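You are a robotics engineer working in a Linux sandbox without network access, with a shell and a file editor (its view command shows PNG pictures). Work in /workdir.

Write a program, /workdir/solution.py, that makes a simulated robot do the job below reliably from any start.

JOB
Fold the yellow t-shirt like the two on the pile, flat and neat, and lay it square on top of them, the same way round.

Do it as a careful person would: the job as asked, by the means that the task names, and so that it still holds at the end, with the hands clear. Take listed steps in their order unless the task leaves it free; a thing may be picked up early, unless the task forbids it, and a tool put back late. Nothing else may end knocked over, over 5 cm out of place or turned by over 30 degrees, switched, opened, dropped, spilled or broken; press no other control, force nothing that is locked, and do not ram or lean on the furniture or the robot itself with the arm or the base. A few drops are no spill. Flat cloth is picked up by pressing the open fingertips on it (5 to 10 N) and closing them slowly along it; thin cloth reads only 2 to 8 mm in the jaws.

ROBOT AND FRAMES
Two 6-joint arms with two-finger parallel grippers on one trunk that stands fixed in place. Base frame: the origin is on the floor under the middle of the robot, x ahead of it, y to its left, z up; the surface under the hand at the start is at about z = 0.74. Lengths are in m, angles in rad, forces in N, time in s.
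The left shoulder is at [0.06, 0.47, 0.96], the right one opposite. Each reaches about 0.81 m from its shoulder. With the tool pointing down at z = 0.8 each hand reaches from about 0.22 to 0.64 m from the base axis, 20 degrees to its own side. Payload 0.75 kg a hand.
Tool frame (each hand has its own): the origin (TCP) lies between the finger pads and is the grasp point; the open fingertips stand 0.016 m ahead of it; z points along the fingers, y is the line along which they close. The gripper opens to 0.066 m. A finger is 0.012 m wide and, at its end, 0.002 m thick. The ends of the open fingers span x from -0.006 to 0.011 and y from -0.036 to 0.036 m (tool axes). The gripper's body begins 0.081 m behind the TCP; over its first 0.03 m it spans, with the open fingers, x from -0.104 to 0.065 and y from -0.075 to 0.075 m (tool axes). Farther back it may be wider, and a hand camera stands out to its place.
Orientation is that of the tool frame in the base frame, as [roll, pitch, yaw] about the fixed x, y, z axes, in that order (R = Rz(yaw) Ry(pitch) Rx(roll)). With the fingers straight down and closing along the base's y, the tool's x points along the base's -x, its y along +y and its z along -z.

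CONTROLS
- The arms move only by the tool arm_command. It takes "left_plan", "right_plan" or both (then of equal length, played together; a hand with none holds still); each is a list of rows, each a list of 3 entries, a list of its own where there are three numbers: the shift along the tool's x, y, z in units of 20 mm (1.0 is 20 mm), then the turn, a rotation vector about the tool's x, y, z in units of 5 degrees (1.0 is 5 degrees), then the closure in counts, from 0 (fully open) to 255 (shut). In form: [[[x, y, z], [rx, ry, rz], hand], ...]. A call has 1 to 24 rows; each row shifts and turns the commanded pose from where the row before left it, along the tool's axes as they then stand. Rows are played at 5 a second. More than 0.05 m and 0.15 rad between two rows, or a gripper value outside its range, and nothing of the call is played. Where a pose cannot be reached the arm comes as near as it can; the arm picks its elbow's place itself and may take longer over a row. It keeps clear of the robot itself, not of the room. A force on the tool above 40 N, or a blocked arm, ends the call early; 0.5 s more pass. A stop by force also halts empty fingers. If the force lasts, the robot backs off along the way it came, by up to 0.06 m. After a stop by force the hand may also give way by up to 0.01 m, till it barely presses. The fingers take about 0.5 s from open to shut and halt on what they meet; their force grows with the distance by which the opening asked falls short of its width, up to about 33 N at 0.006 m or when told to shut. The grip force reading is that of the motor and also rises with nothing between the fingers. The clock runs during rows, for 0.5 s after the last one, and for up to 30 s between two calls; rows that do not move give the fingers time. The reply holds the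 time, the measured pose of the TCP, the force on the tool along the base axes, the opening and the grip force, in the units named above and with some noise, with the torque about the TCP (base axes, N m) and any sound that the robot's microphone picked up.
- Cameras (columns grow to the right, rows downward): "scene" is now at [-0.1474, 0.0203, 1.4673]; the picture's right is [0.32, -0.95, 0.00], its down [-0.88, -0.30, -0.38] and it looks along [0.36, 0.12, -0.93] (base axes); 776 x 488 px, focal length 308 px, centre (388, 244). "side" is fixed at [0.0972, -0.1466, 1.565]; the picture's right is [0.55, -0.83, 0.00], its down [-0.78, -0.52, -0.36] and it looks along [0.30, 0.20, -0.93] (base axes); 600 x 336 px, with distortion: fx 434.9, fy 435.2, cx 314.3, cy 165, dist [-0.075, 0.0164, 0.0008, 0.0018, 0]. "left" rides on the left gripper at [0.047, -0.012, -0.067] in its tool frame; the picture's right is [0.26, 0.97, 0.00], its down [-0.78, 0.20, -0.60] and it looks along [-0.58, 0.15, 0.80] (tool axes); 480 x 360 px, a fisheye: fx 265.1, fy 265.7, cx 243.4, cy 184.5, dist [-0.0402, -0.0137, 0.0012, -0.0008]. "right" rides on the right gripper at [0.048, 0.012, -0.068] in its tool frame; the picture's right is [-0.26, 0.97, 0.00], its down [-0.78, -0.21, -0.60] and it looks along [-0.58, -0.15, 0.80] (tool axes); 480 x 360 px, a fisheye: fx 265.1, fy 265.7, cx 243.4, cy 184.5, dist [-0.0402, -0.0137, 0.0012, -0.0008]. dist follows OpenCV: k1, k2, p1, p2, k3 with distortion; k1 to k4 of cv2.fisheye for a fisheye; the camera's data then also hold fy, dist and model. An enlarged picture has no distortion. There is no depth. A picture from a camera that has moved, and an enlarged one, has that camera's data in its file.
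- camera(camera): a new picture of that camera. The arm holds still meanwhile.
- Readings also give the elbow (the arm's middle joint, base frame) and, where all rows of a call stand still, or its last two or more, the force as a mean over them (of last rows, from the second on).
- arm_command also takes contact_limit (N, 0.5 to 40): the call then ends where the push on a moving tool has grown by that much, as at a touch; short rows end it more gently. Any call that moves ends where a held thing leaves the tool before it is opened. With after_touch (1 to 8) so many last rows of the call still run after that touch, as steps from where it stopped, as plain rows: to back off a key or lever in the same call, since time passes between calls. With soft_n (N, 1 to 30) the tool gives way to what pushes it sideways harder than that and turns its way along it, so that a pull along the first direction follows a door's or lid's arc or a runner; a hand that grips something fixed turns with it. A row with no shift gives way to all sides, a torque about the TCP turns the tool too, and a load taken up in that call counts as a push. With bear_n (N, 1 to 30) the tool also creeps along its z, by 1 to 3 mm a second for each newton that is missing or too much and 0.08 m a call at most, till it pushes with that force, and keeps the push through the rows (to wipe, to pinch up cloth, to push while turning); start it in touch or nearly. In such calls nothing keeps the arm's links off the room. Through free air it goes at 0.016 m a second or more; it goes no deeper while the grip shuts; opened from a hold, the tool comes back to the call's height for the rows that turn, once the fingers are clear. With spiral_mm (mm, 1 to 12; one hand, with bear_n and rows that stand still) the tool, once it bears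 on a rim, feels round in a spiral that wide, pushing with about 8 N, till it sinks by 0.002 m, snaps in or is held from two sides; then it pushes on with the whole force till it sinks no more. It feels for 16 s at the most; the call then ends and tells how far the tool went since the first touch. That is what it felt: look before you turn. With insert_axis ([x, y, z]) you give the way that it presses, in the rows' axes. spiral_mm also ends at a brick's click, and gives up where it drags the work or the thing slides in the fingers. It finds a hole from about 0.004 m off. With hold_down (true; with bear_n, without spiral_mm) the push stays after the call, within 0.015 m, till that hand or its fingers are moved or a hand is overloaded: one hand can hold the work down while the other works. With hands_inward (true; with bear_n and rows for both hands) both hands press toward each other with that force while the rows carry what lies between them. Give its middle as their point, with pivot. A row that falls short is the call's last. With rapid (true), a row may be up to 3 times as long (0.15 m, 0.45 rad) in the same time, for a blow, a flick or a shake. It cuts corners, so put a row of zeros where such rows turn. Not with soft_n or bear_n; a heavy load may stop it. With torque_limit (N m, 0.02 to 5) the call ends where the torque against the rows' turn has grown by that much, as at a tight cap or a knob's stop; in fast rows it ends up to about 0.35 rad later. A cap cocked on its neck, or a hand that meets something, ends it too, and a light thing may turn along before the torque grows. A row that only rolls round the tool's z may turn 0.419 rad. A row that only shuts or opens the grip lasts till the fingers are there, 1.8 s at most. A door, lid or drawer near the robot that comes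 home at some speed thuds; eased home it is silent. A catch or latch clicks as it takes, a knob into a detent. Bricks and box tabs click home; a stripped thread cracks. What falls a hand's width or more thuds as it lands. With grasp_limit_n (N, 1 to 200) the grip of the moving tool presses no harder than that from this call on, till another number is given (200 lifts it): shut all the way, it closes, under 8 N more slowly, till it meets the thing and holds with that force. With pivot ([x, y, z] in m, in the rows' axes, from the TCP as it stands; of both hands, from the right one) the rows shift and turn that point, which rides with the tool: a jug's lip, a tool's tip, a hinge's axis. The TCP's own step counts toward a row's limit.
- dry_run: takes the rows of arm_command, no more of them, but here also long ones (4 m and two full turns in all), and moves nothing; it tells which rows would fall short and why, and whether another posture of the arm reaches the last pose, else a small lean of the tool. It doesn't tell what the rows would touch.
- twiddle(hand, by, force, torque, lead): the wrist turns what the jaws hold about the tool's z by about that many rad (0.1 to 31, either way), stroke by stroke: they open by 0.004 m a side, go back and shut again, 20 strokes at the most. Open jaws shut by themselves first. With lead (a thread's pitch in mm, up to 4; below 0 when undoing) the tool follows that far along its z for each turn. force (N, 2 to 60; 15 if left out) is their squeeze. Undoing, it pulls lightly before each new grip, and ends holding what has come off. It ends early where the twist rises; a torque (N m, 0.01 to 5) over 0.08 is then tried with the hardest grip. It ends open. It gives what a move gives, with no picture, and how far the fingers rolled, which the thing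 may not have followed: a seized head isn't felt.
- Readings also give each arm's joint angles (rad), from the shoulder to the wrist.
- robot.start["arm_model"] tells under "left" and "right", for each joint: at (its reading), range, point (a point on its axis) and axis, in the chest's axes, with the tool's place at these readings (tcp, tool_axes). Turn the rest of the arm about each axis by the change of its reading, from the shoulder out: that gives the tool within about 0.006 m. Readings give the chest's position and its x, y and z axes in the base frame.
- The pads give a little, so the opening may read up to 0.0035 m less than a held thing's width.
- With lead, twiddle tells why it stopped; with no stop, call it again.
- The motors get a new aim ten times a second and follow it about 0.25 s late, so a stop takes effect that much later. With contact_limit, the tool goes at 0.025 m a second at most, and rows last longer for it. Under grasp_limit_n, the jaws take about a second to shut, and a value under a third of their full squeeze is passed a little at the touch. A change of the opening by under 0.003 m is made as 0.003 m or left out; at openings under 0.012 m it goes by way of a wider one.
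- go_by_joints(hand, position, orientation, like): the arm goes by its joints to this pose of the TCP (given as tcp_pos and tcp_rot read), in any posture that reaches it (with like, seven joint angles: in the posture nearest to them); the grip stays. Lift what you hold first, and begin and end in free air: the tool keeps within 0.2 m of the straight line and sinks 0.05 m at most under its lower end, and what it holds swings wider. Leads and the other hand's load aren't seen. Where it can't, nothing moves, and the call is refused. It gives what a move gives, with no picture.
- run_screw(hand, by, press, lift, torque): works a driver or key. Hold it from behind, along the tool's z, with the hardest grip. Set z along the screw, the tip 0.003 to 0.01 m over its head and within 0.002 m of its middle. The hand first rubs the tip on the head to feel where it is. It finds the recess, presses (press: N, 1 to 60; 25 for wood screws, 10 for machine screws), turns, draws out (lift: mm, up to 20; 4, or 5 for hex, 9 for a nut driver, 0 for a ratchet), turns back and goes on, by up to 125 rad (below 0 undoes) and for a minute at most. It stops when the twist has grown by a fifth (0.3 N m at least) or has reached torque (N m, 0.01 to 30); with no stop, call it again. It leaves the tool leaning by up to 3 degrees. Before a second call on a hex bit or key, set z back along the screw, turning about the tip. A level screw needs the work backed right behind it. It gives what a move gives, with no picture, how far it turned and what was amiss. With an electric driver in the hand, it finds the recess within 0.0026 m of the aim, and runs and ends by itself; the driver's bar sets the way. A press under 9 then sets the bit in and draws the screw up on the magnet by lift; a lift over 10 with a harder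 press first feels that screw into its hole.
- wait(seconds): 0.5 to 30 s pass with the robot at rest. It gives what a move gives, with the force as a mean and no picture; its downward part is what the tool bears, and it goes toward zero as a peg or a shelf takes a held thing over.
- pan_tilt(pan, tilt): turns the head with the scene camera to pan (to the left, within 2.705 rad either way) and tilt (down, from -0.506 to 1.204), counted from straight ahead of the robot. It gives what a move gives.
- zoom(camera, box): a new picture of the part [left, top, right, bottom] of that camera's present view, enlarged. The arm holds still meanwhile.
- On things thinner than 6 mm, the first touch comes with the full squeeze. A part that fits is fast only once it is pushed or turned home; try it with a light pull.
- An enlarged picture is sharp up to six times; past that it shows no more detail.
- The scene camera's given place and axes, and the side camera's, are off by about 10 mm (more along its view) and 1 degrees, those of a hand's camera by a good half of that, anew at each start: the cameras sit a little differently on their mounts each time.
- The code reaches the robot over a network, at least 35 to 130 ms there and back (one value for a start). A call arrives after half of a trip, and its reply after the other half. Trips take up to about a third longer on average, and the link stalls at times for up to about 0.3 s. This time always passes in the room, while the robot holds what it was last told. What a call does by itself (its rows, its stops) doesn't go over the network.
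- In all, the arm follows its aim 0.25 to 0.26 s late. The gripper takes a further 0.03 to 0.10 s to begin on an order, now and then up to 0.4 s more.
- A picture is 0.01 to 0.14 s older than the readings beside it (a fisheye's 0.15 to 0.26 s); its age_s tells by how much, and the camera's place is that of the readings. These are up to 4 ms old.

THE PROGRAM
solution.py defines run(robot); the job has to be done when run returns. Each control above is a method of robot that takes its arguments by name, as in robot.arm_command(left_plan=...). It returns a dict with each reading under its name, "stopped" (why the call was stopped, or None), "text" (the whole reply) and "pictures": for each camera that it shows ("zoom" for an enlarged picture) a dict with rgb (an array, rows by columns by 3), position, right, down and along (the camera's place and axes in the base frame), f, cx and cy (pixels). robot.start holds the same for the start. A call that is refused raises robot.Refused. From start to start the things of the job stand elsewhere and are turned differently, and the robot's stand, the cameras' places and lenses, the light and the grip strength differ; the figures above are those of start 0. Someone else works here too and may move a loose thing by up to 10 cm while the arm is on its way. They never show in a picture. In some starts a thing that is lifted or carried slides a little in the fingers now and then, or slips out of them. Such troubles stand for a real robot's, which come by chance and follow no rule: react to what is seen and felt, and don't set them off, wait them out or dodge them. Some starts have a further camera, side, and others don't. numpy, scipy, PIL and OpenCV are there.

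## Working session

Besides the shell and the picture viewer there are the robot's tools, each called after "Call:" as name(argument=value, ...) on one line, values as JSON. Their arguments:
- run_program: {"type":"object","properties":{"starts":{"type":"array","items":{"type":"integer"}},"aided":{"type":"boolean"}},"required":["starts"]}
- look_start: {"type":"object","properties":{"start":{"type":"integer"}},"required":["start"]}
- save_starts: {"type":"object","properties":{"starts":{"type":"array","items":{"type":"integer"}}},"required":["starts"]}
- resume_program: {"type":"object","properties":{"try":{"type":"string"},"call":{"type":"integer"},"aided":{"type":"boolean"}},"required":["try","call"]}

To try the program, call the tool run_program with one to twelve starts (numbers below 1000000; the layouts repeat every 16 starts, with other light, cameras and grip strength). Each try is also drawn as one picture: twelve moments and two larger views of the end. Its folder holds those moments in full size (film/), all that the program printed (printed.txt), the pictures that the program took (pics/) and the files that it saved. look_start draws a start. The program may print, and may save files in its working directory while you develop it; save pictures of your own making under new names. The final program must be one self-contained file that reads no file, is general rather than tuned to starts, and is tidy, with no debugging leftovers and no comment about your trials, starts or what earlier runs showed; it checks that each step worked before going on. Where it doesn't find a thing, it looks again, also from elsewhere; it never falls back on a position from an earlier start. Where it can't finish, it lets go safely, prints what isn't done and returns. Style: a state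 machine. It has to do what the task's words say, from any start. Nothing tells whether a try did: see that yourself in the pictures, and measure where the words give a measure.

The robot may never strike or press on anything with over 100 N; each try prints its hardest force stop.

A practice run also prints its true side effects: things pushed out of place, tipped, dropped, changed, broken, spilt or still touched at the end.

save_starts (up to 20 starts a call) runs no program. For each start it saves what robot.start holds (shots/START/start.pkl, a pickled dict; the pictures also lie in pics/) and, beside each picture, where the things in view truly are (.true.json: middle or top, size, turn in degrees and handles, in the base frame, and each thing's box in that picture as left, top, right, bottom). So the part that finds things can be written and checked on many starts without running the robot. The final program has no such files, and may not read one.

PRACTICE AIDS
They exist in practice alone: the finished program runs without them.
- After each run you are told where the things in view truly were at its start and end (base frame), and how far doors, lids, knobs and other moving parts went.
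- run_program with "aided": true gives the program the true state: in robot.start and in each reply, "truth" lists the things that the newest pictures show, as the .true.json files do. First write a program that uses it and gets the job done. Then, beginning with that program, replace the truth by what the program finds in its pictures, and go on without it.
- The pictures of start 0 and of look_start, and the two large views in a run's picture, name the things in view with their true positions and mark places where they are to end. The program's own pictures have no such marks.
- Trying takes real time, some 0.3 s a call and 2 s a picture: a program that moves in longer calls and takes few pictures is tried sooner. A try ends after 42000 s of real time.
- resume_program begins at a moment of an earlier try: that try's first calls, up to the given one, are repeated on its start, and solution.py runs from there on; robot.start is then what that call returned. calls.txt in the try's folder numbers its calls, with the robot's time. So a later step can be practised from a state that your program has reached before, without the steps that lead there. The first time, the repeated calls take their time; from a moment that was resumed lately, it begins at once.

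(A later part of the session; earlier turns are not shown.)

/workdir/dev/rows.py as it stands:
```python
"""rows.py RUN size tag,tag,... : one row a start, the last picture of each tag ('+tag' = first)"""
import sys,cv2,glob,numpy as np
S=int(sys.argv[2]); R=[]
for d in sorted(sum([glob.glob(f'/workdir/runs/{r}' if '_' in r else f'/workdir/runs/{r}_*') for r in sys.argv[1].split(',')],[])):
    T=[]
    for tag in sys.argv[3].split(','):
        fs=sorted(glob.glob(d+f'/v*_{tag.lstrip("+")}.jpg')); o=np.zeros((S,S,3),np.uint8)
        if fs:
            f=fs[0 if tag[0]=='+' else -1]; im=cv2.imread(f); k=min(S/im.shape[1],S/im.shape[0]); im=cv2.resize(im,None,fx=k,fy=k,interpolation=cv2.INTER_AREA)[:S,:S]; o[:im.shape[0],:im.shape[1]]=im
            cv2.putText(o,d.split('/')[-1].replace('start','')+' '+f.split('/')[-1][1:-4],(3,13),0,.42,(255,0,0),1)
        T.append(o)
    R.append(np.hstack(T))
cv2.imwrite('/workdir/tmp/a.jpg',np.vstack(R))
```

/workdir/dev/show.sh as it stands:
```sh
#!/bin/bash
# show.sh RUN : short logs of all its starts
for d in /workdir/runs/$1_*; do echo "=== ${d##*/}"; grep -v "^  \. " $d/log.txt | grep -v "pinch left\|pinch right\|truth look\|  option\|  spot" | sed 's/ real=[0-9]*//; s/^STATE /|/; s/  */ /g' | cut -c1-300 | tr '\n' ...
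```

Call:
run_program(starts=[49,53,55,59,60,50,20,54,56,45,47,57], aided=true)

```text
start 49: the program ran to its end; ended at 107 s after 83 calls; force stops 1, the hardest at 40 N; side effects: child pile was pushed out of place; picture: runs/020_start49/film.png
truly, at the start (base frame, m): yellow t-shirt middle [0.421, -0.038, 0.763], its own corners (two of the hem, then the upper outer ends) [[0.33, -0.032, 0.742], [0.38, -0.108, 0.755], [0.449, -0.139, 0.752], [0.416, 0.069, 0.741]], the middle of its top edge [0.514, -0.101, 0.755], 23% lying open; folded blue t-shirt middle [0.505, -0.319, 0.77], turned -74.0 degrees; folded red t-shirt middle [0.509, -0.309, 0.75], turned -77.0 degrees
truly, at the end (base frame, m): yellow t-shirt middle [0.475, -0.247, 0.79], its own corners (two of the hem, then the upper outer ends) [[0.516, -0.16, 0.791], [0.584, -0.297, 0.75], [0.523, -0.193, 0.792], [0.476, -0.221, 0.79]], the middle of its top edge [0.563, -0.199, 0.783], 28% lying open

start 53: the program ran to its end; ended at 108 s after 77 calls; force stops 0; side effects: none; picture: runs/020_start53/film.png
truly, at the start (base frame, m): yellow t-shirt middle [0.442, 0.005, 0.763], its own corners (two of the hem, then the upper outer ends) [[0.364, -0.043, 0.742], [0.45, -0.075, 0.755], [0.523, -0.06, 0.751], [0.375, 0.089, 0.741]], the middle of its top edge [0.554, 0.009, 0.755], 24% lying open; folded blue t-shirt middle [0.397, -0.277, 0.77], turned -92.0 degrees; folded red t-shirt middle [0.403, -0.272, 0.75], turned -94.0 degrees
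truly, at the end (base frame, m): yellow t-shirt middle [0.396, -0.28, 0.793], its own corners (two of the hem, then the upper outer ends) [[0.447, -0.179, 0.787], [0.489, -0.351, 0.785], [0.446, -0.266, 0.791], [0.434, -0.26, 0.793]], the middle of its top edge [0.499, -0.277, 0.782], 33% lying open; folded blue t-shirt middle [0.406, -0.279, 0.77], turned -80.0 degrees; folded red t-shirt middle [0.411, -0.272, 0.75], turned -81.0 degrees

start 55: the program ran to its end; ended at 73 s after 58 calls; force stops 3, the hardest at 54 N; side effects: none; picture: runs/020_start55/film.png
truly, at the start (base frame, m): yellow t-shirt middle [0.396, -0.179, 0.763], its own corners (two of the hem, then the upper outer ends) [[0.31, -0.21, 0.742], [0.388, -0.259, 0.755], [0.463, -0.259, 0.752], [0.348, -0.083, 0.741]], the middle of its top edge [0.507, -0.198, 0.755], 24% lying open; folded blue t-shirt middle [0.415, -0.45, 0.77], turned -96.0 degrees; folded red t-shirt middle [0.42, -0.445, 0.75], turned -99.0 degrees
truly, at the end (base frame, m): yellow t-shirt middle [0.505, -0.008, 0.748], its own corners (two of the hem, then the upper outer ends) [[0.368, 0.159, 0.742], [0.343, -0.139, 0.745], [0.504, -0.215, 0.749], [0.534, 0.187, 0.75]], the middle of its top edge [0.635, -0.028, 0.753], 72% lying open; folded blue t-shirt middle [0.415, -0.45, 0.77], turned -96.0 degrees; folded red t-shirt middle [0.42, -0.445, 0.75], turned -99.0 degrees

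start 59: the program ran to its end; ended at 107 s after 76 calls; force stops 0; side effects: none; picture: runs/020_start59/film.png
truly, at the start (base frame, m): yellow t-shirt middle [0.419, 0.001, 0.763], its own corners (two of the hem, then the upper outer ends) [[0.33, 0.018, 0.742], [0.371, -0.063, 0.755], [0.435, -0.102, 0.752], [0.428, 0.108, 0.741]], the middle of its top edge [0.504, -0.073, 0.755], 24% lying open; folded blue t-shirt middle [0.34, -0.284, 0.77], turned -104.0 degrees; folded red t-shirt middle [0.344, -0.281, 0.75], turned -106.0 degrees
truly, at the end (base frame, m): yellow t-shirt middle [0.339, -0.294, 0.79], its own corners (two of the hem, then the upper outer ends) [[0.428, -0.233, 0.791], [0.385, -0.365, 0.789], [0.404, -0.341, 0.782], [0.392, -0.267, 0.791]], the middle of its top edge [0.45, -0.316, 0.779], 36% lying open; folded blue t-shirt middle [0.351, -0.285, 0.77], turned -99.0 degrees; folded red t-shirt middle [0.356, -0.285, 0.75], turned -100.0 degrees

start 60: the program ran to its end; ended at 62 s after 50 calls; force stops 0; side effects: child tee is still touched; picture: runs/020_start60/film.png
truly, at the start (base frame, m): yellow t-shirt middle [0.398, 0.009, 0.763], its own corners (two of the hem, then the upper outer ends) [[0.308, 0.024, 0.742], [0.352, -0.057, 0.755], [0.418, -0.093, 0.752], [0.403, 0.117, 0.741]], the middle of its top edge [0.486, -0.062, 0.755], 24% lying open; folded blue t-shirt middle [0.447, -0.284, 0.77], turned -83.0 degrees; folded red t-shirt middle [0.452, -0.275, 0.75], turned -85.0 degrees
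truly, at the end (base frame, m): yellow t-shirt middle [0.49, 0.122, 0.749], its own corners (two of the hem, then the upper outer ends) [[0.352, 0.292, 0.742], [0.35, 0.034, 0.741], [0.553, -0.095, 0.748], [0.502, 0.305, 0.744]], the middle of its top edge [0.598, 0.095, 0.742], 65% lying open; folded red t-shirt middle [0.452, -0.275, 0.75], turned -85.0 degrees; folded blue t-shirt middle [0.447, -0.284, 0.77], turned -83.0 degrees

start 50: the program ran to its end; ended at 84 s after 62 calls; force stops 0; side effects: none; picture: runs/020_start50/film.png
truly, at the start (base frame, m): yellow t-shirt middle [0.468, 0.116, 0.763], its own corners (two of the hem, then the upper outer ends) [[0.377, 0.11, 0.742], [0.437, 0.041, 0.755], [0.509, 0.02, 0.752], [0.449, 0.222, 0.741]], the middle of its top edge [0.568, 0.065, 0.755], 24% lying open; folded blue t-shirt middle [0.538, -0.18, 0.77], turned -74.0 degrees; folded red t-shirt middle [0.541, -0.17, 0.75], turned -77.0 degrees
truly, at the end (base frame, m): yellow t-shirt middle [0.525, -0.175, 0.791], its own corners (two of the hem, then the upper outer ends) [[0.558, -0.091, 0.785], [0.612, -0.249, 0.793], [0.583, -0.165, 0.793], [0.576, -0.127, 0.783]], the middle of its top edge [0.635, -0.146, 0.781], 36% lying open

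start 20: the program ran to its end; ended at 82 s after 61 calls; force stops 0; side effects: none; picture: runs/020_start20/film.png
truly, at the start (base frame, m): yellow t-shirt middle [0.391, -0.001, 0.763], its own corners (two of the hem, then the upper outer ends) [[0.3, -0.007, 0.742], [0.36, -0.076, 0.755], [0.432, -0.097, 0.752], [0.372, 0.105, 0.741]], the middle of its top edge [0.491, -0.052, 0.755], 24% lying open; folded blue t-shirt middle [0.399, -0.245, 0.77], turned -92.0 degrees; folded red t-shirt middle [0.404, -0.24, 0.75], turned -95.0 degrees
truly, at the end (base frame, m): yellow t-shirt middle [0.39, -0.247, 0.792], its own corners (two of the hem, then the upper outer ends) [[0.464, -0.169, 0.789], [0.454, -0.358, 0.785], [0.455, -0.226, 0.795], [0.457, -0.22, 0.785]], the middle of its top edge [0.499, -0.266, 0.781], 34% lying open; folded blue t-shirt middle [0.399, -0.245, 0.77], turned -92.0 degrees; folded red t-shirt middle [0.404, -0.24, 0.75], turned -95.0 degrees

start 54: the program ran to its end; ended at 83 s after 61 calls; force stops 0; side effects: none; picture: runs/020_start54/film.png
truly, at the start (base frame, m): yellow t-shirt middle [0.414, 0.078, 0.763], its own corners (two of the hem, then the upper outer ends) [[0.341, 0.023, 0.742], [0.429, -0.002, 0.755], [0.501, 0.02, 0.751], [0.341, 0.156, 0.741]], the middle of its top edge [0.526, 0.091, 0.755], 24% lying open; folded blue t-shirt middle [0.403, -0.187, 0.77], turned -103.0 degrees; folded red t-shirt middle [0.407, -0.183, 0.75], turned -106.0 degrees
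truly, at the end (base frame, m): yellow t-shirt middle [0.388, -0.194, 0.79], its own corners (two of the hem, then the upper outer ends) [[0.476, -0.141, 0.792], [0.435, -0.297, 0.771], [0.444, -0.199, 0.79], [0.462, -0.163, 0.792]], the middle of its top edge [0.49, -0.226, 0.782], 35% lying open; folded blue t-shirt middle [0.403, -0.187, 0.77], turned -103.0 degrees

start 56: the program ran to its end; ended at 82 s after 62 calls; force stops 0; side effects: none; picture: runs/020_start56/film.png
truly, at the start (base frame, m): yellow t-shirt middle [0.36, 0.118, 0.763], its own corners (two of the hem, then the upper outer ends) [[0.277, 0.079, 0.742], [0.359, 0.038, 0.755], [0.434, 0.045, 0.752], [0.302, 0.209, 0.741]], the middle of its top edge [0.472, 0.11, 0.755], 24% lying open; folded blue t-shirt middle [0.418, -0.145, 0.77], turned -108.0 degrees; folded red t-shirt middle [0.422, -0.142, 0.75], turned -111.0 degrees
truly, at the end (base frame, m): yellow t-shirt middle [0.414, -0.128, 0.795], its own corners (two of the hem, then the upper outer ends) [[0.471, -0.124, 0.796], [0.476, -0.17, 0.784], [0.455, -0.165, 0.8], [0.501, -0.095, 0.782]], the middle of its top edge [0.516, -0.198, 0.78], 33% lying open

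start 45: the program ran to its end; ended at 62 s after 62 calls; force stops 0; side effects: none; picture: runs/020_start45/film.png
truly, at the start (base frame, m): yellow t-shirt middle [0.327, 0.021, 0.763], its own corners (two of the hem, then the upper outer ends) [[0.236, 0.013, 0.742], [0.298, -0.055, 0.755], [0.37, -0.074, 0.752], [0.305, 0.126, 0.741]], the middle of its top edge [0.429, -0.027, 0.755], 24% lying open; folded blue t-shirt middle [0.348, -0.272, 0.77], turned -72.0 degrees; folded red t-shirt middle [0.351, -0.261, 0.75], turned -75.0 degrees
truly, at the end (base frame, m): yellow t-shirt middle [0.508, 0.225, 0.765], its own corners (two of the hem, then the upper outer ends) [[0.439, 0.274, 0.742], [0.428, 0.208, 0.75], [0.424, 0.204, 0.768], [0.501, 0.302, 0.755]], the middle of its top edge [0.538, 0.15, 0.742], 21% lying open; folded blue t-shirt middle [0.348, -0.272, 0.77], turned -72.0 degrees; folded red t-shirt middle [0.351, -0.261, 0.75], turned -75.0 degrees

start 47: the program ran to its end; ended at 79 s after 61 calls; force stops 0; side effects: none; picture: runs/020_start47/film.png
truly, at the start (base frame, m): yellow t-shirt middle [0.399, 0.097, 0.763], its own corners (two of the hem, then the upper outer ends) [[0.309, 0.112, 0.742], [0.353, 0.031, 0.755], [0.419, -0.005, 0.752], [0.404, 0.205, 0.741]], the middle of its top edge [0.487, 0.027, 0.755], 24% lying open; folded blue t-shirt middle [0.439, -0.136, 0.77], turned -84.0 degrees; folded red t-shirt middle [0.444, -0.128, 0.75], turned -86.0 degrees
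truly, at the end (base frame, m): yellow t-shirt middle [0.417, -0.168, 0.791], its own corners (two of the hem, then the upper outer ends) [[0.47, -0.067, 0.785], [0.496, -0.242, 0.772], [0.487, -0.148, 0.782], [0.464, -0.132, 0.788]], the middle of its top edge [0.526, -0.163, 0.779], 34% lying open

start 57: the program ran to its end; ended at 79 s after 61 calls; force stops 0; side effects: none; picture: runs/020_start57/film.png
truly, at the start (base frame, m): yellow t-shirt middle [0.379, -0.071, 0.763], its own corners (two of the hem, then the upper outer ends) [[0.293, -0.102, 0.742], [0.37, -0.151, 0.755], [0.445, -0.151, 0.752], [0.331, 0.025, 0.741]], the middle of its top edge [0.489, -0.091, 0.755], 24% lying open; folded blue t-shirt middle [0.375, -0.293, 0.77], turned -79.0 degrees; folded red t-shirt middle [0.379, -0.283, 0.75], turned -81.0 degrees
truly, at the end (base frame, m): yellow t-shirt middle [0.37, -0.296, 0.792], its own corners (two of the hem, then the upper outer ends) [[0.424, -0.217, 0.792], [0.46, -0.381, 0.775], [0.411, -0.271, 0.8], [0.422, -0.264, 0.789]], the middle of its top edge [0.475, -0.293, 0.782], 32% lying open; folded blue t-shirt middle [0.375, -0.293, 0.77], turned -79.0 degrees; folded red t-shirt middle [0.379, -0.283, 0.75], turned -81.0 degrees
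```

```bash
cd /workdir; dev/show.sh 020 | sed 's/pile ends \[[^]]*\] \[[^]]*\]//g; s/piles \[[^|]*)\]//g; s/camera [0-9] \[[^]]*\]//g' | grep -v "^|survey" | cut -c1-900; python3 dev/rows.py 020_start49,020_start53,020_start59,020_start50,020_start20 300 assess,held,check_strip,+pushed,check_pile,return_pile
```

```text
=== 020_start20
|assess call=8 t=8.1        hem 0.41 area 0.029 print False frame [0.384 0.316] [-0.144 -0.99 ]  upper 0.32 |open_heap call=12 t=11.1 |spread call=16 t=18.8 |lay_open call=25 t=27.2 
|assess call=27 t=32.5        hem 0.95 area 0.082 print True frame [0.728 0.12 ] [-1. -0.03]  collar 0.0094 at [0.01 0.1 ] [-1. -0.03] |hang_by_crease call=31 t=35.6 
|stretch_crease call=35 t=44.0  span 0.3381705382458812 asked 0.35300000000000004 |tuck_sides call=40 t=49.1  held [0.074 0.073] [-0.075 -0.086] [0.148 0.159] 
|check_strip call=43 t=56.3        strip [0.173 0.368] [0.653 0.121] [-1. -0.026] ends 0.012 0.377  edge 1 [80. 79. 82. 84. 83. 84. 85. 87. 87. 86. 84. 89.]  edge -1 [70. 78. 82. 80. 84. 87. 86. 86. 86. 86. 87. 88.]  strip collar 0.009867690667412951 [0.027 0.001] print [0.018 0.102] |take_strip call=47 t=60.0 |lay_on_pile call=51 t=67.7 
|check_pile call=58 t=78.3    TRUE on pile: corners [[91.0, 93.0], [93.0, -91.0], [-115.0, -64.0], [-88.0, 96.0]] centre [2. 9.] neck [ 17. -101.] own [[-78.0, -62.0], [111.0, -59.0], [-21.0, -55.0], [-27.0, -57.0]] top 0.822 pile [0.399, -0.245, 0.77] -92.0  result size [0.205 0.194] off [-0.004 -0. ] turn -4.999999999999995 [-0.111 -0.108] [0.107 0.098] pile [0.166 0.18 ]  packet edges L [111. 109. 104. 96. 93. 89. 88. 87.] R [ 98. 109. 104. 101. 99. 96. 93. 90.] ends [[-96, -97, -100], [92, 99, 96]] print [ 12. -11.] 
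=== 020_start45
|assess call=8 t=8.0        hem 0.40 area 0.030 print False frame [0.308 0.33 ] [-0.095 -0.995]  upper 0.32 |open_heap call=12 t=11.0 |spread call=16 t=18.0 |lay_open call=40 t=44.2 
|assess call=42 t=49.5        hem 0.37 area 0.028 print False frame [0.204 0.225] [ 0.987 -0.163]  upper 0.32 |open_heap call=46 t=52.4  FAILED the shirt lies out of reach |recover call=46 t=52.4 
|assess call=50 t=56.3        hem 0.37 area 0.028 print False frame [0.203 0.232] [ 0.983 -0.181]  upper 0.31 |open_heap call=54 t=57.3  FAILED the shirt lies out of reach |recover call=54 t=57.3 
|assess call=58 t=61.1        hem 0.37 area 0.028 print False frame [0.204 0.226] [ 0.986 -0.166]  upper 0.31 |open_heap call=62 t=62.1 Traceback (most recent call last):  File "solution.py", line 1363, in run  try: Folder(Counted(robot)).run()  ~~~~~~~~~~~~~~~~~~~~~~~~~~^^  File "solution.py", line 1250, in run  checkpoint(self, state) #D  ~~~~~~~~~~^^^^^^^^^^^^^  File "solution.py", line 1360, in checkpoint  if m.arms.reading['time_s']>LIMIT and state.__name__ in ('open_heap','hang_by_sleeves','hang_by_hem','hang_by_crease'): raise KeyboardInterrupt  ^^^^^^^^^^^^^^^^^^^^^^^ KeyboardInterrupt  
=== 020_start47
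|assess call=8 t=8.4  piles []      hem 0.39 area 0.029 print False frame [0.11 0.017] [0.988 0.156]  upper 0.31 |open_heap call=12 t=11.8 |spread call=16 t=19.2 |lay_open call=25 t=26.9 
|assess call=27 t=32.4  piles []      hem 0.97 area 0.074 print True frame [0.741 0.183] [-0.996 -0.089]  collar 0.0102 at [0.014 0.135] [-0.996 -0.089] |hang_by_crease call=31 t=35.6 
|stretch_crease call=35 t=43.4  span 0.3352198389886296 asked 0.35300000000000004 |tuck_sides call=40 t=48.7  held [0.076 0.074] [-0.07 -0.085] [0.146 0.159] 
|check_strip call=43 t=56.0  piles []      strip [0.175 0.373] [0.662 0.115] [-1. -0.017] ends 0.012 0.381  edge 1 [81. 84. 86. 87. 88. 88. 88. 87. 87. 86. 87. 89.]  edge -1 [75. 78. 83. 79. 82. 86. 87. 88. 88. 88. 88. 87.]  strip collar 0.008645664232703817 [0.025 0.003] print [0.012 0.101] |take_strip call=47 t=59.8 |lay_on_pile call=51 t=67.2 
|check_pile call=58 t=75.7  piles []  result size [0.211 0.193] off [ 0.003 -0.003] turn -3.500000000000011 [-0.104 -0.113] [0.116 0.094] pile [0.168 0.182]  packet edges L [104. 101. 102. 97. 92. 91. 92. 90.] R [113. 117. 114. 109. 103. 99. 98. 90.] ends [[-103, -99, -102], [91, 95, 91]] print [ 14. -10.] 
=== 020_start49
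|assess call=8 t=8.8        hem 0.41 area 0.032 print False frame [0.457 0.278] [-0.236 -0.972]  upper 0.33 |open_heap call=12 t=11.9 |spread call=16 t=19.5 |lay_open call=25 t=28.1 
|assess call=27 t=33.4        hem 0.80 area 0.089 print True frame [0.708 0.082] [-0.996 0.092]  collar 0.0105 at [0.002 0.09 ] [-0.996 0.092] |hang_by_crease call=31 t=36.5 
|stretch_crease call=35 t=45.0  span 0.3511171069850115 asked 0.36700000000000005 |tuck_sides call=41 t=51.0  held [0.074 0.072] [-0.056 -0.097] [0.131 0.169] 
|check_strip call=44 t=58.0        strip [0.175 0.387] [0.644 0.103] [-0.998 0.07 ] ends 0.020 0.398  edge 1 [81. 85. 87. 86. 85. 84. 84. 86. 87. 89. 88. 87.]  edge -1 [68. 72. 80. 79. 77. 78. 80. 82. 82. 84. 90. 91.]  strip collar 0.010082987142521364 [0.003 0.001] print [0.013 0.106] |fetch_pile call=48 t=61.7 
|check_strip call=52 t=71.6  piles []      strip [0.175 0.387] [0.643 0.103] [-0.998 0.07 ] ends 0.019 0.397  edge 1 [82. 85. 87. 86. 85. 84. 84. 86. 87. 88. 88. 88.]  edge -1 [68. 72. 81. 78. 77. 78. 80. 82. 82. 85. 90. 91.]  strip collar 0.009744142793811781 [0.002 0.001] print [0.013 0.105] |take_strip call=56 t=73.9 |lay_on_pile call=60 t=81.6  TEXT ['time_s: 90.6', "left joints allow a turn about the tool's z of: [2.793, -3.142]", "right joints allow a turn about the tool's z of: [5.236, -0.698]", 'stops so far: 1, the hardest at 40 N', 'stopped in row 16 (left hand): the force on the tool passed its limit at 40 N (the readings are from   FAILED stopped in row 16 (left hand): the force on the tool passed its limit at 40 N (the readings are from after the stop); the commanded pose is now the measured one |recover call=65 t=90.6 
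|assess call=66 t=92.0  piles []  FAILED the pile is not in view |recover call=69 t=96.3 
|assess call=73 t=100.3  piles []  FAILED the pile is not in view |recover call=76 t=101.3 
|assess call=80 t=105.3  piles []  FAILED the pile is not in view 
=== 020_start50
|assess call=8 t=9.1  piles []      hem 0.47 area 0.030 print False frame [0.451 0.434] [-0.143 -0.99 ]  upper 0.33 |open_heap call=12 t=12.1 |spread call=16 t=19.7 |lay_open call=25 t=28.0 
|assess call=27 t=33.2  piles []      hem 0.97 area 0.086 print True frame [0.719 0.189] [-0.999 0.054]  collar 0.0081 at [0.007 0.089] [-0.999 0.054] |hang_by_crease call=31 t=36.5 
|stretch_crease call=35 t=44.2  span 0.34478082174133556 asked 0.36700000000000005 |tuck_sides call=41 t=50.9  held [0.076 0.075] [-0.076 -0.084] [0.153 0.159] 
|check_strip call=44 t=58.4  piles []      strip [0.185 0.365] [0.679 0.137] [-0.999 -0.035] ends 0.010 0.373  edge 1 [88. 88. 91. 92. 91. 92. 93. 93. 93. 93. 91. 89.]  edge -1 [85. 87. 87. 88. 90. 91. 93. 92. 92. 92. 93. 93.]  strip collar 0.009204762644733338 [0.024 0.001] print [0.015 0.091] |take_strip call=48 t=62.1 |lay_on_pile call=52 t=69.6 
|check_pile call=59 t=79.9  piles []  result size [0.202 0.196] off [-0.012 0.005] turn 3.500000000000011 [-0.123 -0.099] [0.093 0.106] pile [0.17 0.182]  packet edges L [101. 118. 123. 122. 110. 102. 104. 108.] R [52. 88. 90. 91. 93. 93. 93. 95.] ends [[-102, -98, -64], [107, 105, 93]] print [ -3. -20.] 
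=== 020_start53
|assess call=8 t=8.5        hem 0.44 area 0.030 print False frame [0.308 0.274] [ 0.311 -0.95 ]  upper 0.34 |open_heap call=12 t=11.5 |spread call=16 t=19.6 |lay_open call=25 t=28.3 
|assess call=27 t=33.8        hem 0.97 area 0.082 print True frame [0.728 0.128] [-1. 0.021]  collar 0.0089 at [0.012 0.107] [-1. 0.021] |hang_by_crease call=31 t=36.8 
|stretch_crease call=35 t=45.6  span 0.34418619627057856 asked 0.36700000000000005 |tuck_sides call=41 t=52.2  held [0.076 0.074] [-0.069 -0.088] [0.145 0.162] 
|check_strip call=44 t=59.2        strip [0.178 0.375] [0.625 0.106] [-1. 0.017] ends 0.012 0.385  edge 1 [82. 84. 85. 86. 86. 85. 86. 88. 88. 89. 91. 91.]  edge -1 [80. 85. 87. 86. 86. 87. 88. 89. 88. 89. 90. 90.]  strip collar 0.010593879593626076 [0.02 0.001] print [0.008 0.099] |fetch_pile call=48 t=62.9 
|check_strip call=52 t=70.9        strip [0.178 0.375] [0.624 0.106] [-1. 0.017] ends 0.012 0.385  edge 1 [83. 84. 85. 86. 86. 85. 86. 88. 88. 89. 91. 91.]  edge -1 [80. 85. 88. 86. 86. 87. 88. 89. 88. 89. 90. 90.]  strip collar 0.010696962055378761 [0.019 0. ] print [0.008 0.098] |take_strip call=56 t=72.7 |lay_on_pile call=60 t=80.5 
|check_pile call=67 t=90.9    TRUE on pile: corners [[-90.0, 100.0], [88.0, 89.0], [102.0, -79.0], [-100.0, -66.0]] centre [-0. 10.] neck [ 13. -91.] own [[-92.0, -57.0], [85.0, -69.0], [-5.0, -41.0], [-13.0, -31.0]] top 0.817 pile [0.395, -0.239, 0.77] -83.0  result size [0.217 0.192] off [0.004 0.002] turn 6.000000000000009 [-0.111 -0.105] [0.109 0.1 ] pile [0.168 0.182]  packet edges L [ 96. 109. 110. 108. 105. 102. 99. 95.] R [110. 110. 109. 107. 103. 100. 99. 96.] ends [[-85, -89, -106], [99, 101, 91]] print [15. -9.] |return_pile call=70 t=94.5    TRUE on pile: corners [[-91.0, 100.0], [87.0, 89.0], [103.0, -79.0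], [-99.0, -67.0]] centre [-1. 10.] neck [ 14. -92.] own [[-91.0, -58.0], [85.0, -69.0], [-6.0, -42.0], [-14.0, -31.0]] top 0.817 pile [0.406, -0.279, 0.77] -80.0 
=== 020_start54
|assess call=8 t=8.7        hem 0.43 area 0.030 print False frame [0.255 0.342] [ 0.386 -0.922]  upper 0.33 |open_heap call=12 t=11.9 |spread call=16 t=20.1 |lay_open call=25 t=28.3 
|assess call=27 t=33.7        hem 0.94 area 0.082 print True frame [0.725 0.143] [-0.999 0.048]  collar 0.0095 at [0. 0.1] [-0.999 0.048] |hang_by_crease call=31 t=37.0 
|stretch_crease call=35 t=44.8  span 0.33779660796351124 asked 0.35300000000000004 |tuck_sides call=40 t=50.2  held [0.072 0.073] [-0.065 -0.114] [0.136 0.187] 
|check_strip call=43 t=57.3        strip [0.184 0.371] [0.642 0.107] [-0.996 0.087] ends 0.015 0.384  edge 1 [82. 85. 87. 89. 89. 89. 89. 90. 91. 92. 94. 95.]  edge -1 [75. 80. 82. 82. 81. 85. 88. 88. 89. 92. 93. 94.]  strip collar 0.010378422836076168 [0.018 0.003] print [0.01 0.1 ] |take_strip call=47 t=61.1 |lay_on_pile call=51 t=68.8 
|check_pile call=58 t=79.1    TRUE on pile: corners [[96.0, 96.0], [108.0, -78.0], [-107.0, -50.0], [-85.0, 101.0]] centre [10. 13.] neck [ 18. -94.] own [[-61.0, -61.0], [100.0, -56.0], [2.0, -43.0], [-37.0, -52.0]] top 0.815 pile [0.403, -0.187, 0.77] -103.0  result size [0.209 0.197] off [0.003 0.002] turn -2.9999999999999916 [-0.104 -0.102] [0.111 0.1 ] pile [0.167 0.18 ]  packet edges L [ 87. 99. 104. 104. 99. 90. 92. 92.] R [109. 112. 111. 109. 106. 104. 102. 99.] ends [[-86, -92, -104], [98, 102, 101]] print [11. 0.] 
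=== 020_start55
|assess call=8 t=8.9        hem 0.44 area 0.031 print False frame [0.322 0.1 ] [ 0.111 -0.994]  upper 0.33 |open_heap call=12 t=11.8  TEXT ['time_s: 19.2', "left joints allow a turn about the tool's z of: [2.618, -3.316]", "right joints allow a turn about the tool's z of: [4.363, -1.571]", 'stops so far: 1, the hardest at 44 N', 'stopped in row 6 (right hand): the force on the tool passed its limit at 44 N (the readings are from  |spread call=17 t=20.8 |lay_open call=26 t=28.9 
|assess call=28 t=34.3        hem 0.93 area 0.089 print True frame [ 0.729 -0.018] [-0.999 0.041]  collar 0.0041 at [0.029 0.089] [-0.999 0.041] |hang_by_hem call=32 t=37.2  TEXT ['time_s: 43.4', "left joints allow a turn about the tool's z of: [2.269, -3.665]", "right joints allow a turn about the tool's z of: [3.491, -2.443]", 'stops so far: 2, the hardest at 46 N', 'stopped in row 5 (right hand): the force on the tool passed its limit at 46 N (the readings are from   FAILED the left hand holds no cloth |recover call=37 t=44.4 
|assess call=41 t=53.4        hem 0.93 area 0.089 print True frame [ 0.728 -0.017] [-0.999 0.034]  collar 0.0039 at [0.03 0.088] [-0.999 0.034] |hang_by_hem call=45 t=54.4  TEXT ['time_s: 60.7', "left joints allow a turn about the tool's z of: [2.443, -3.665]", "right joints allow a turn about the tool's z of: [3.665, -2.443]", 'stops so far: 3, the hardest at 54 N', 'stopped in row 5 (right hand): the force on the tool passed its limit at 54 N (the readings are from   FAILED the left hand holds no cloth |recover call=50 t=61.7 
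|assess call=54 t=71.2        hem 0.91 area 0.089 print True frame [ 0.728 -0.018] [-0.999 0.037]  collar 0.0042 at [0.03 0.088] [-0.999 0.037] |hang_by_hem call=58 t=72.3 Traceback (most recent call last):  File "solution.py", line 1363, in run  try: Folder(Counted(robot)).run()  ~~~~~~~~~~~~~~~~~~~~~~~~~~^^  File "solution.py", line 1250, in run  checkpoint(self, state) #D  ~~~~~~~~~~^^^^^^^^^^^^^  File "solution.py", line 1360, in checkpoint  if m.arms.reading['time_s']>LIMIT and state.__name__ in ('open_heap','hang_by_sleeves','hang_by_hem','hang_by_crease'): raise KeyboardInterrupt  ^^^^^^^^^^^^^^^^^^^^^^^ KeyboardInterrupt  
=== 020_start56
|assess call=8 t=8.2  piles []      hem 0.41 area 0.029 print False frame [0.232 0.396] [ 0.257 -0.966]  upper 0.32 |open_heap call=12 t=11.3 |spread call=16 t=18.9 |lay_open call=25 t=26.5 
|assess call=27 t=32.0  piles []      hem 0.86 area 0.088 print True frame [0.709 0.182] [-0.998 0.058]  collar 0.0085 at [0.004 0.074] [-0.998 0.058] |hang_by_crease call=31 t=35.2 
|stretch_crease call=35 t=43.0  span 0.3495352387422692 asked 0.36700000000000005 |tuck_sides call=41 t=49.4  held [0.076 0.074] [-0.086 -0.061] [0.162 0.135] 
|check_strip call=44 t=56.7  piles []      strip [0.177 0.375] [0.652 0.107] [-1. 0.026] ends 0.018 0.386  edge 1 [87. 86. 88. 89. 89. 88. 87. 88. 89. 89. 87. 85.]  edge -1 [74. 83. 89. 90. 89. 89. 85. 85. 81. 76. 69. 65.]  strip collar 0.009426632691309242 [0.028 0.008] print [0.012 0.102] |take_strip call=48 t=60.6 |lay_on_pile call=52 t=68.3 
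|check_pile call=59 t=78.5  piles []  result size [0.202 0.201] off [-0.006 -0.009] turn 2.4999999999999973 [-0.111 -0.119] [0.097 0.093] pile [0.168 0.183]  packet edges L [ 94. 97. 108. 111. 110. 104. 105. 100.] R [92. 95. 97. 96. 89. 88. 87. 84.] ends [[-104, -114, -106], [89, 93, 80]] print [ 7. -15.] 
=== 020_start57
|assess call=8 t=8.3        hem 0.43 area 0.029 print False frame [0.295 0.221] [ 0.128 -0.992]  upper 0.33 |open_heap call=12 t=11.1 |spread call=16 t=18.2 |lay_open call=25 t=26.1 
|assess call=27 t=31.3        hem 0.92 area 0.077 print True frame [0.728 0.13 ] [-1. -0.021]  collar 0.0098 at [0.006 0.112] [-1. -0.021] |hang_by_crease call=31 t=34.3 
|stretch_crease call=35 t=41.8  span 0.3337783181896886 asked 0.35300000000000004 |tuck_sides call=40 t=46.8  held [0.075 0.073] [-0.075 -0.086] [0.15 0.16] 
|check_strip call=43 t=53.8        strip [0.178 0.366] [0.643 0.113] [-1. 0.009] ends 0.018 0.382  edge 1 [84. 81. 84. 87. 87. 87. 87. 89. 89. 89. 90. 86.]  edge -1 [83. 85. 85. 81. 83. 86. 88. 89. 88. 89. 90. 90.]  strip collar 0.009828970359417112 [0.018 0.005] print [0.011 0.105] |take_strip call=47 t=57.6 |lay_on_pile call=51 t=64.8 
|check_pile call=58 t=74.9    TRUE on pile: corners [[-94.0, 88.0], [93.0, 87.0], [107.0, -77.0], [-107.0, -56.0]] centre [2. 5.] neck [ 19. -98.] own [[-65.0, -63.0], [103.0, -67.0], [-15.0, -40.0], [-19.0, -52.0]] top 0.823 pile [0.375, -0.293, 0.77] -79.0  result size [0.206 0.189] off [ 0.004 -0.004] turn -0.49999999999999434 [-0.103 -0.105] [0.109 0.092] pile [0.169 0.181]  packet edges L [101. 102. 100. 100. 100. 100. 99. 97.] R [110. 111. 109. 106. 106. 102. 100. 100.] ends [[-91, -97, -104], [88, 93, 87]] print [ 17. -13.] 
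=== 020_start59
|assess call=8 t=8.0        hem 0.39 area 0.030 print False frame [0.477 0.312] [-0.346 -0.938]  upper 0.32 |open_heap call=12 t=11.0 |spread call=16 t=18.5 |lay_open call=25 t=26.7 
|assess call=27 t=32.1        hem 0.97 area 0.078 print True frame [0.735 0.124] [-1. -0.]  collar 0.0094 at [0.015 0.119] [-1. -0.] |hang_by_crease call=31 t=35.1 
|stretch_crease call=35 t=43.6  span 0.33430498185396973 asked 0.35300000000000004 |tuck_sides call=40 t=49.2  held [0.076 0.074] [-0.077 -0.092] [0.153 0.166] 
|check_strip call=43 t=56.8        strip [0.193 0.376] [0.664 0.126] [-0.999 -0.052] ends 0.019 0.387  edge 1 [ 92. 95. 98. 96. 94. 94. 94. 90. 88. 91. 100. 93.]  edge -1 [76. 80. 82. 83. 87. 93. 97. 98. 98. 95. 94. 93.]  strip collar 0.009622342369018898 [0.022 0.002] print [0.007 0.112] |fetch_pile call=47 t=60.5 
|check_strip call=51 t=68.8        strip [0.193 0.376] [0.664 0.126] [-0.999 -0.052] ends 0.019 0.387  edge 1 [ 93. 95. 98. 96. 94. 94. 93. 90. 88. 91. 100. 93.]  edge -1 [76. 79. 81. 83. 88. 92. 97. 99. 98. 95. 93. 93.]  strip collar 0.00946148633843334 [0.023 0.002] print [0.007 0.112] |take_strip call=55 t=70.6 |lay_on_pile call=59 t=78.9 
|check_pile call=66 t=88.8    TRUE on pile: corners [[100.0, 97.0], [120.0, -69.0], [-97.0, -68.0], [-99.0, 87.0]] centre [10. 10.] neck [ 12. -103.] own [[-67.0, -66.0], [73.0, -47.0], [46.0, -62.0], [-27.0, -37.0]] top 0.815 pile [0.367, -0.176, 0.77] -100.0  result size [0.216 0.2 ] off [ 0.005 -0.001] turn -2.0000000000000027 [-0.107 -0.112] [0.118 0.1 ] pile [0.169 0.183]  packet edges L [ 97. 105. 107. 105. 99. 93. 95. 99.] R [106. 114. 117. 118. 114. 110. 108. 101.] ends [[-97, -99, -107], [97, 102, 98]] print [10. -4.] |return_pile call=69 t=92.1    TRUE on pile: corners [[100.0, 99.0], [121.0, -67.0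], [-95.0, -69.0], [-97.0, 85.0]] centre [11. 10.] neck [ 15. -103.] own [[-63.0, -68.0], [74.0, -46.0], [47.0, -61.0], [-24.0, -38.0]] top 0.816 pile [0.351, -0.285, 0.77] -99.0 
=== 020_start60
|assess call=8 t=8.4        hem 0.40 area 0.030 print False frame [0.462 0.317] [-0.319 -0.948]  upper 0.32 |open_heap call=12 t=11.4  FAILED the right hand holds no cloth |recover call=16 t=18.7 
|assess call=19 t=24.1        hem 0.42 area 0.029 print False frame [0.438 0.325] [-0.258 -0.966]  upper 0.33 |open_heap call=23 t=27.1 |spread call=27 t=34.4 |lay_open call=36 t=42.2 
|assess call=38 t=47.5        hem 0.86 area 0.080 print True frame [0.724 0.122] [-0.996 0.094]  collar 0.0098 at [0.014 0.11 ] [-0.996 0.094] |hang_by_crease call=42 t=50.5  FAILED the right hand holds no cloth |recover call=46 t=58.3  TEXT ['time_s: 60.0', 'right hand out of reach, approached as far as the arm can: row 1 (row 1: the arm would meet the other arm; short by 0.004 m and 0.0 rad)', "right joints allow a turn about the tool's z of: [1.745, 0.0]"]  FAILED a hand fell short of its way |recover call=48 t=60.0  TEXT ['time_s: 61.6', 'right hand out of reach, approached as far as the arm can: row 1 (row 1: the arm would meet the other arm; short by 0.03 m and 0.0 rad)', "right joints allow a turn about the tool's z of: [1.745, 0.0]"]  FAILED a hand fell short of its way 
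```

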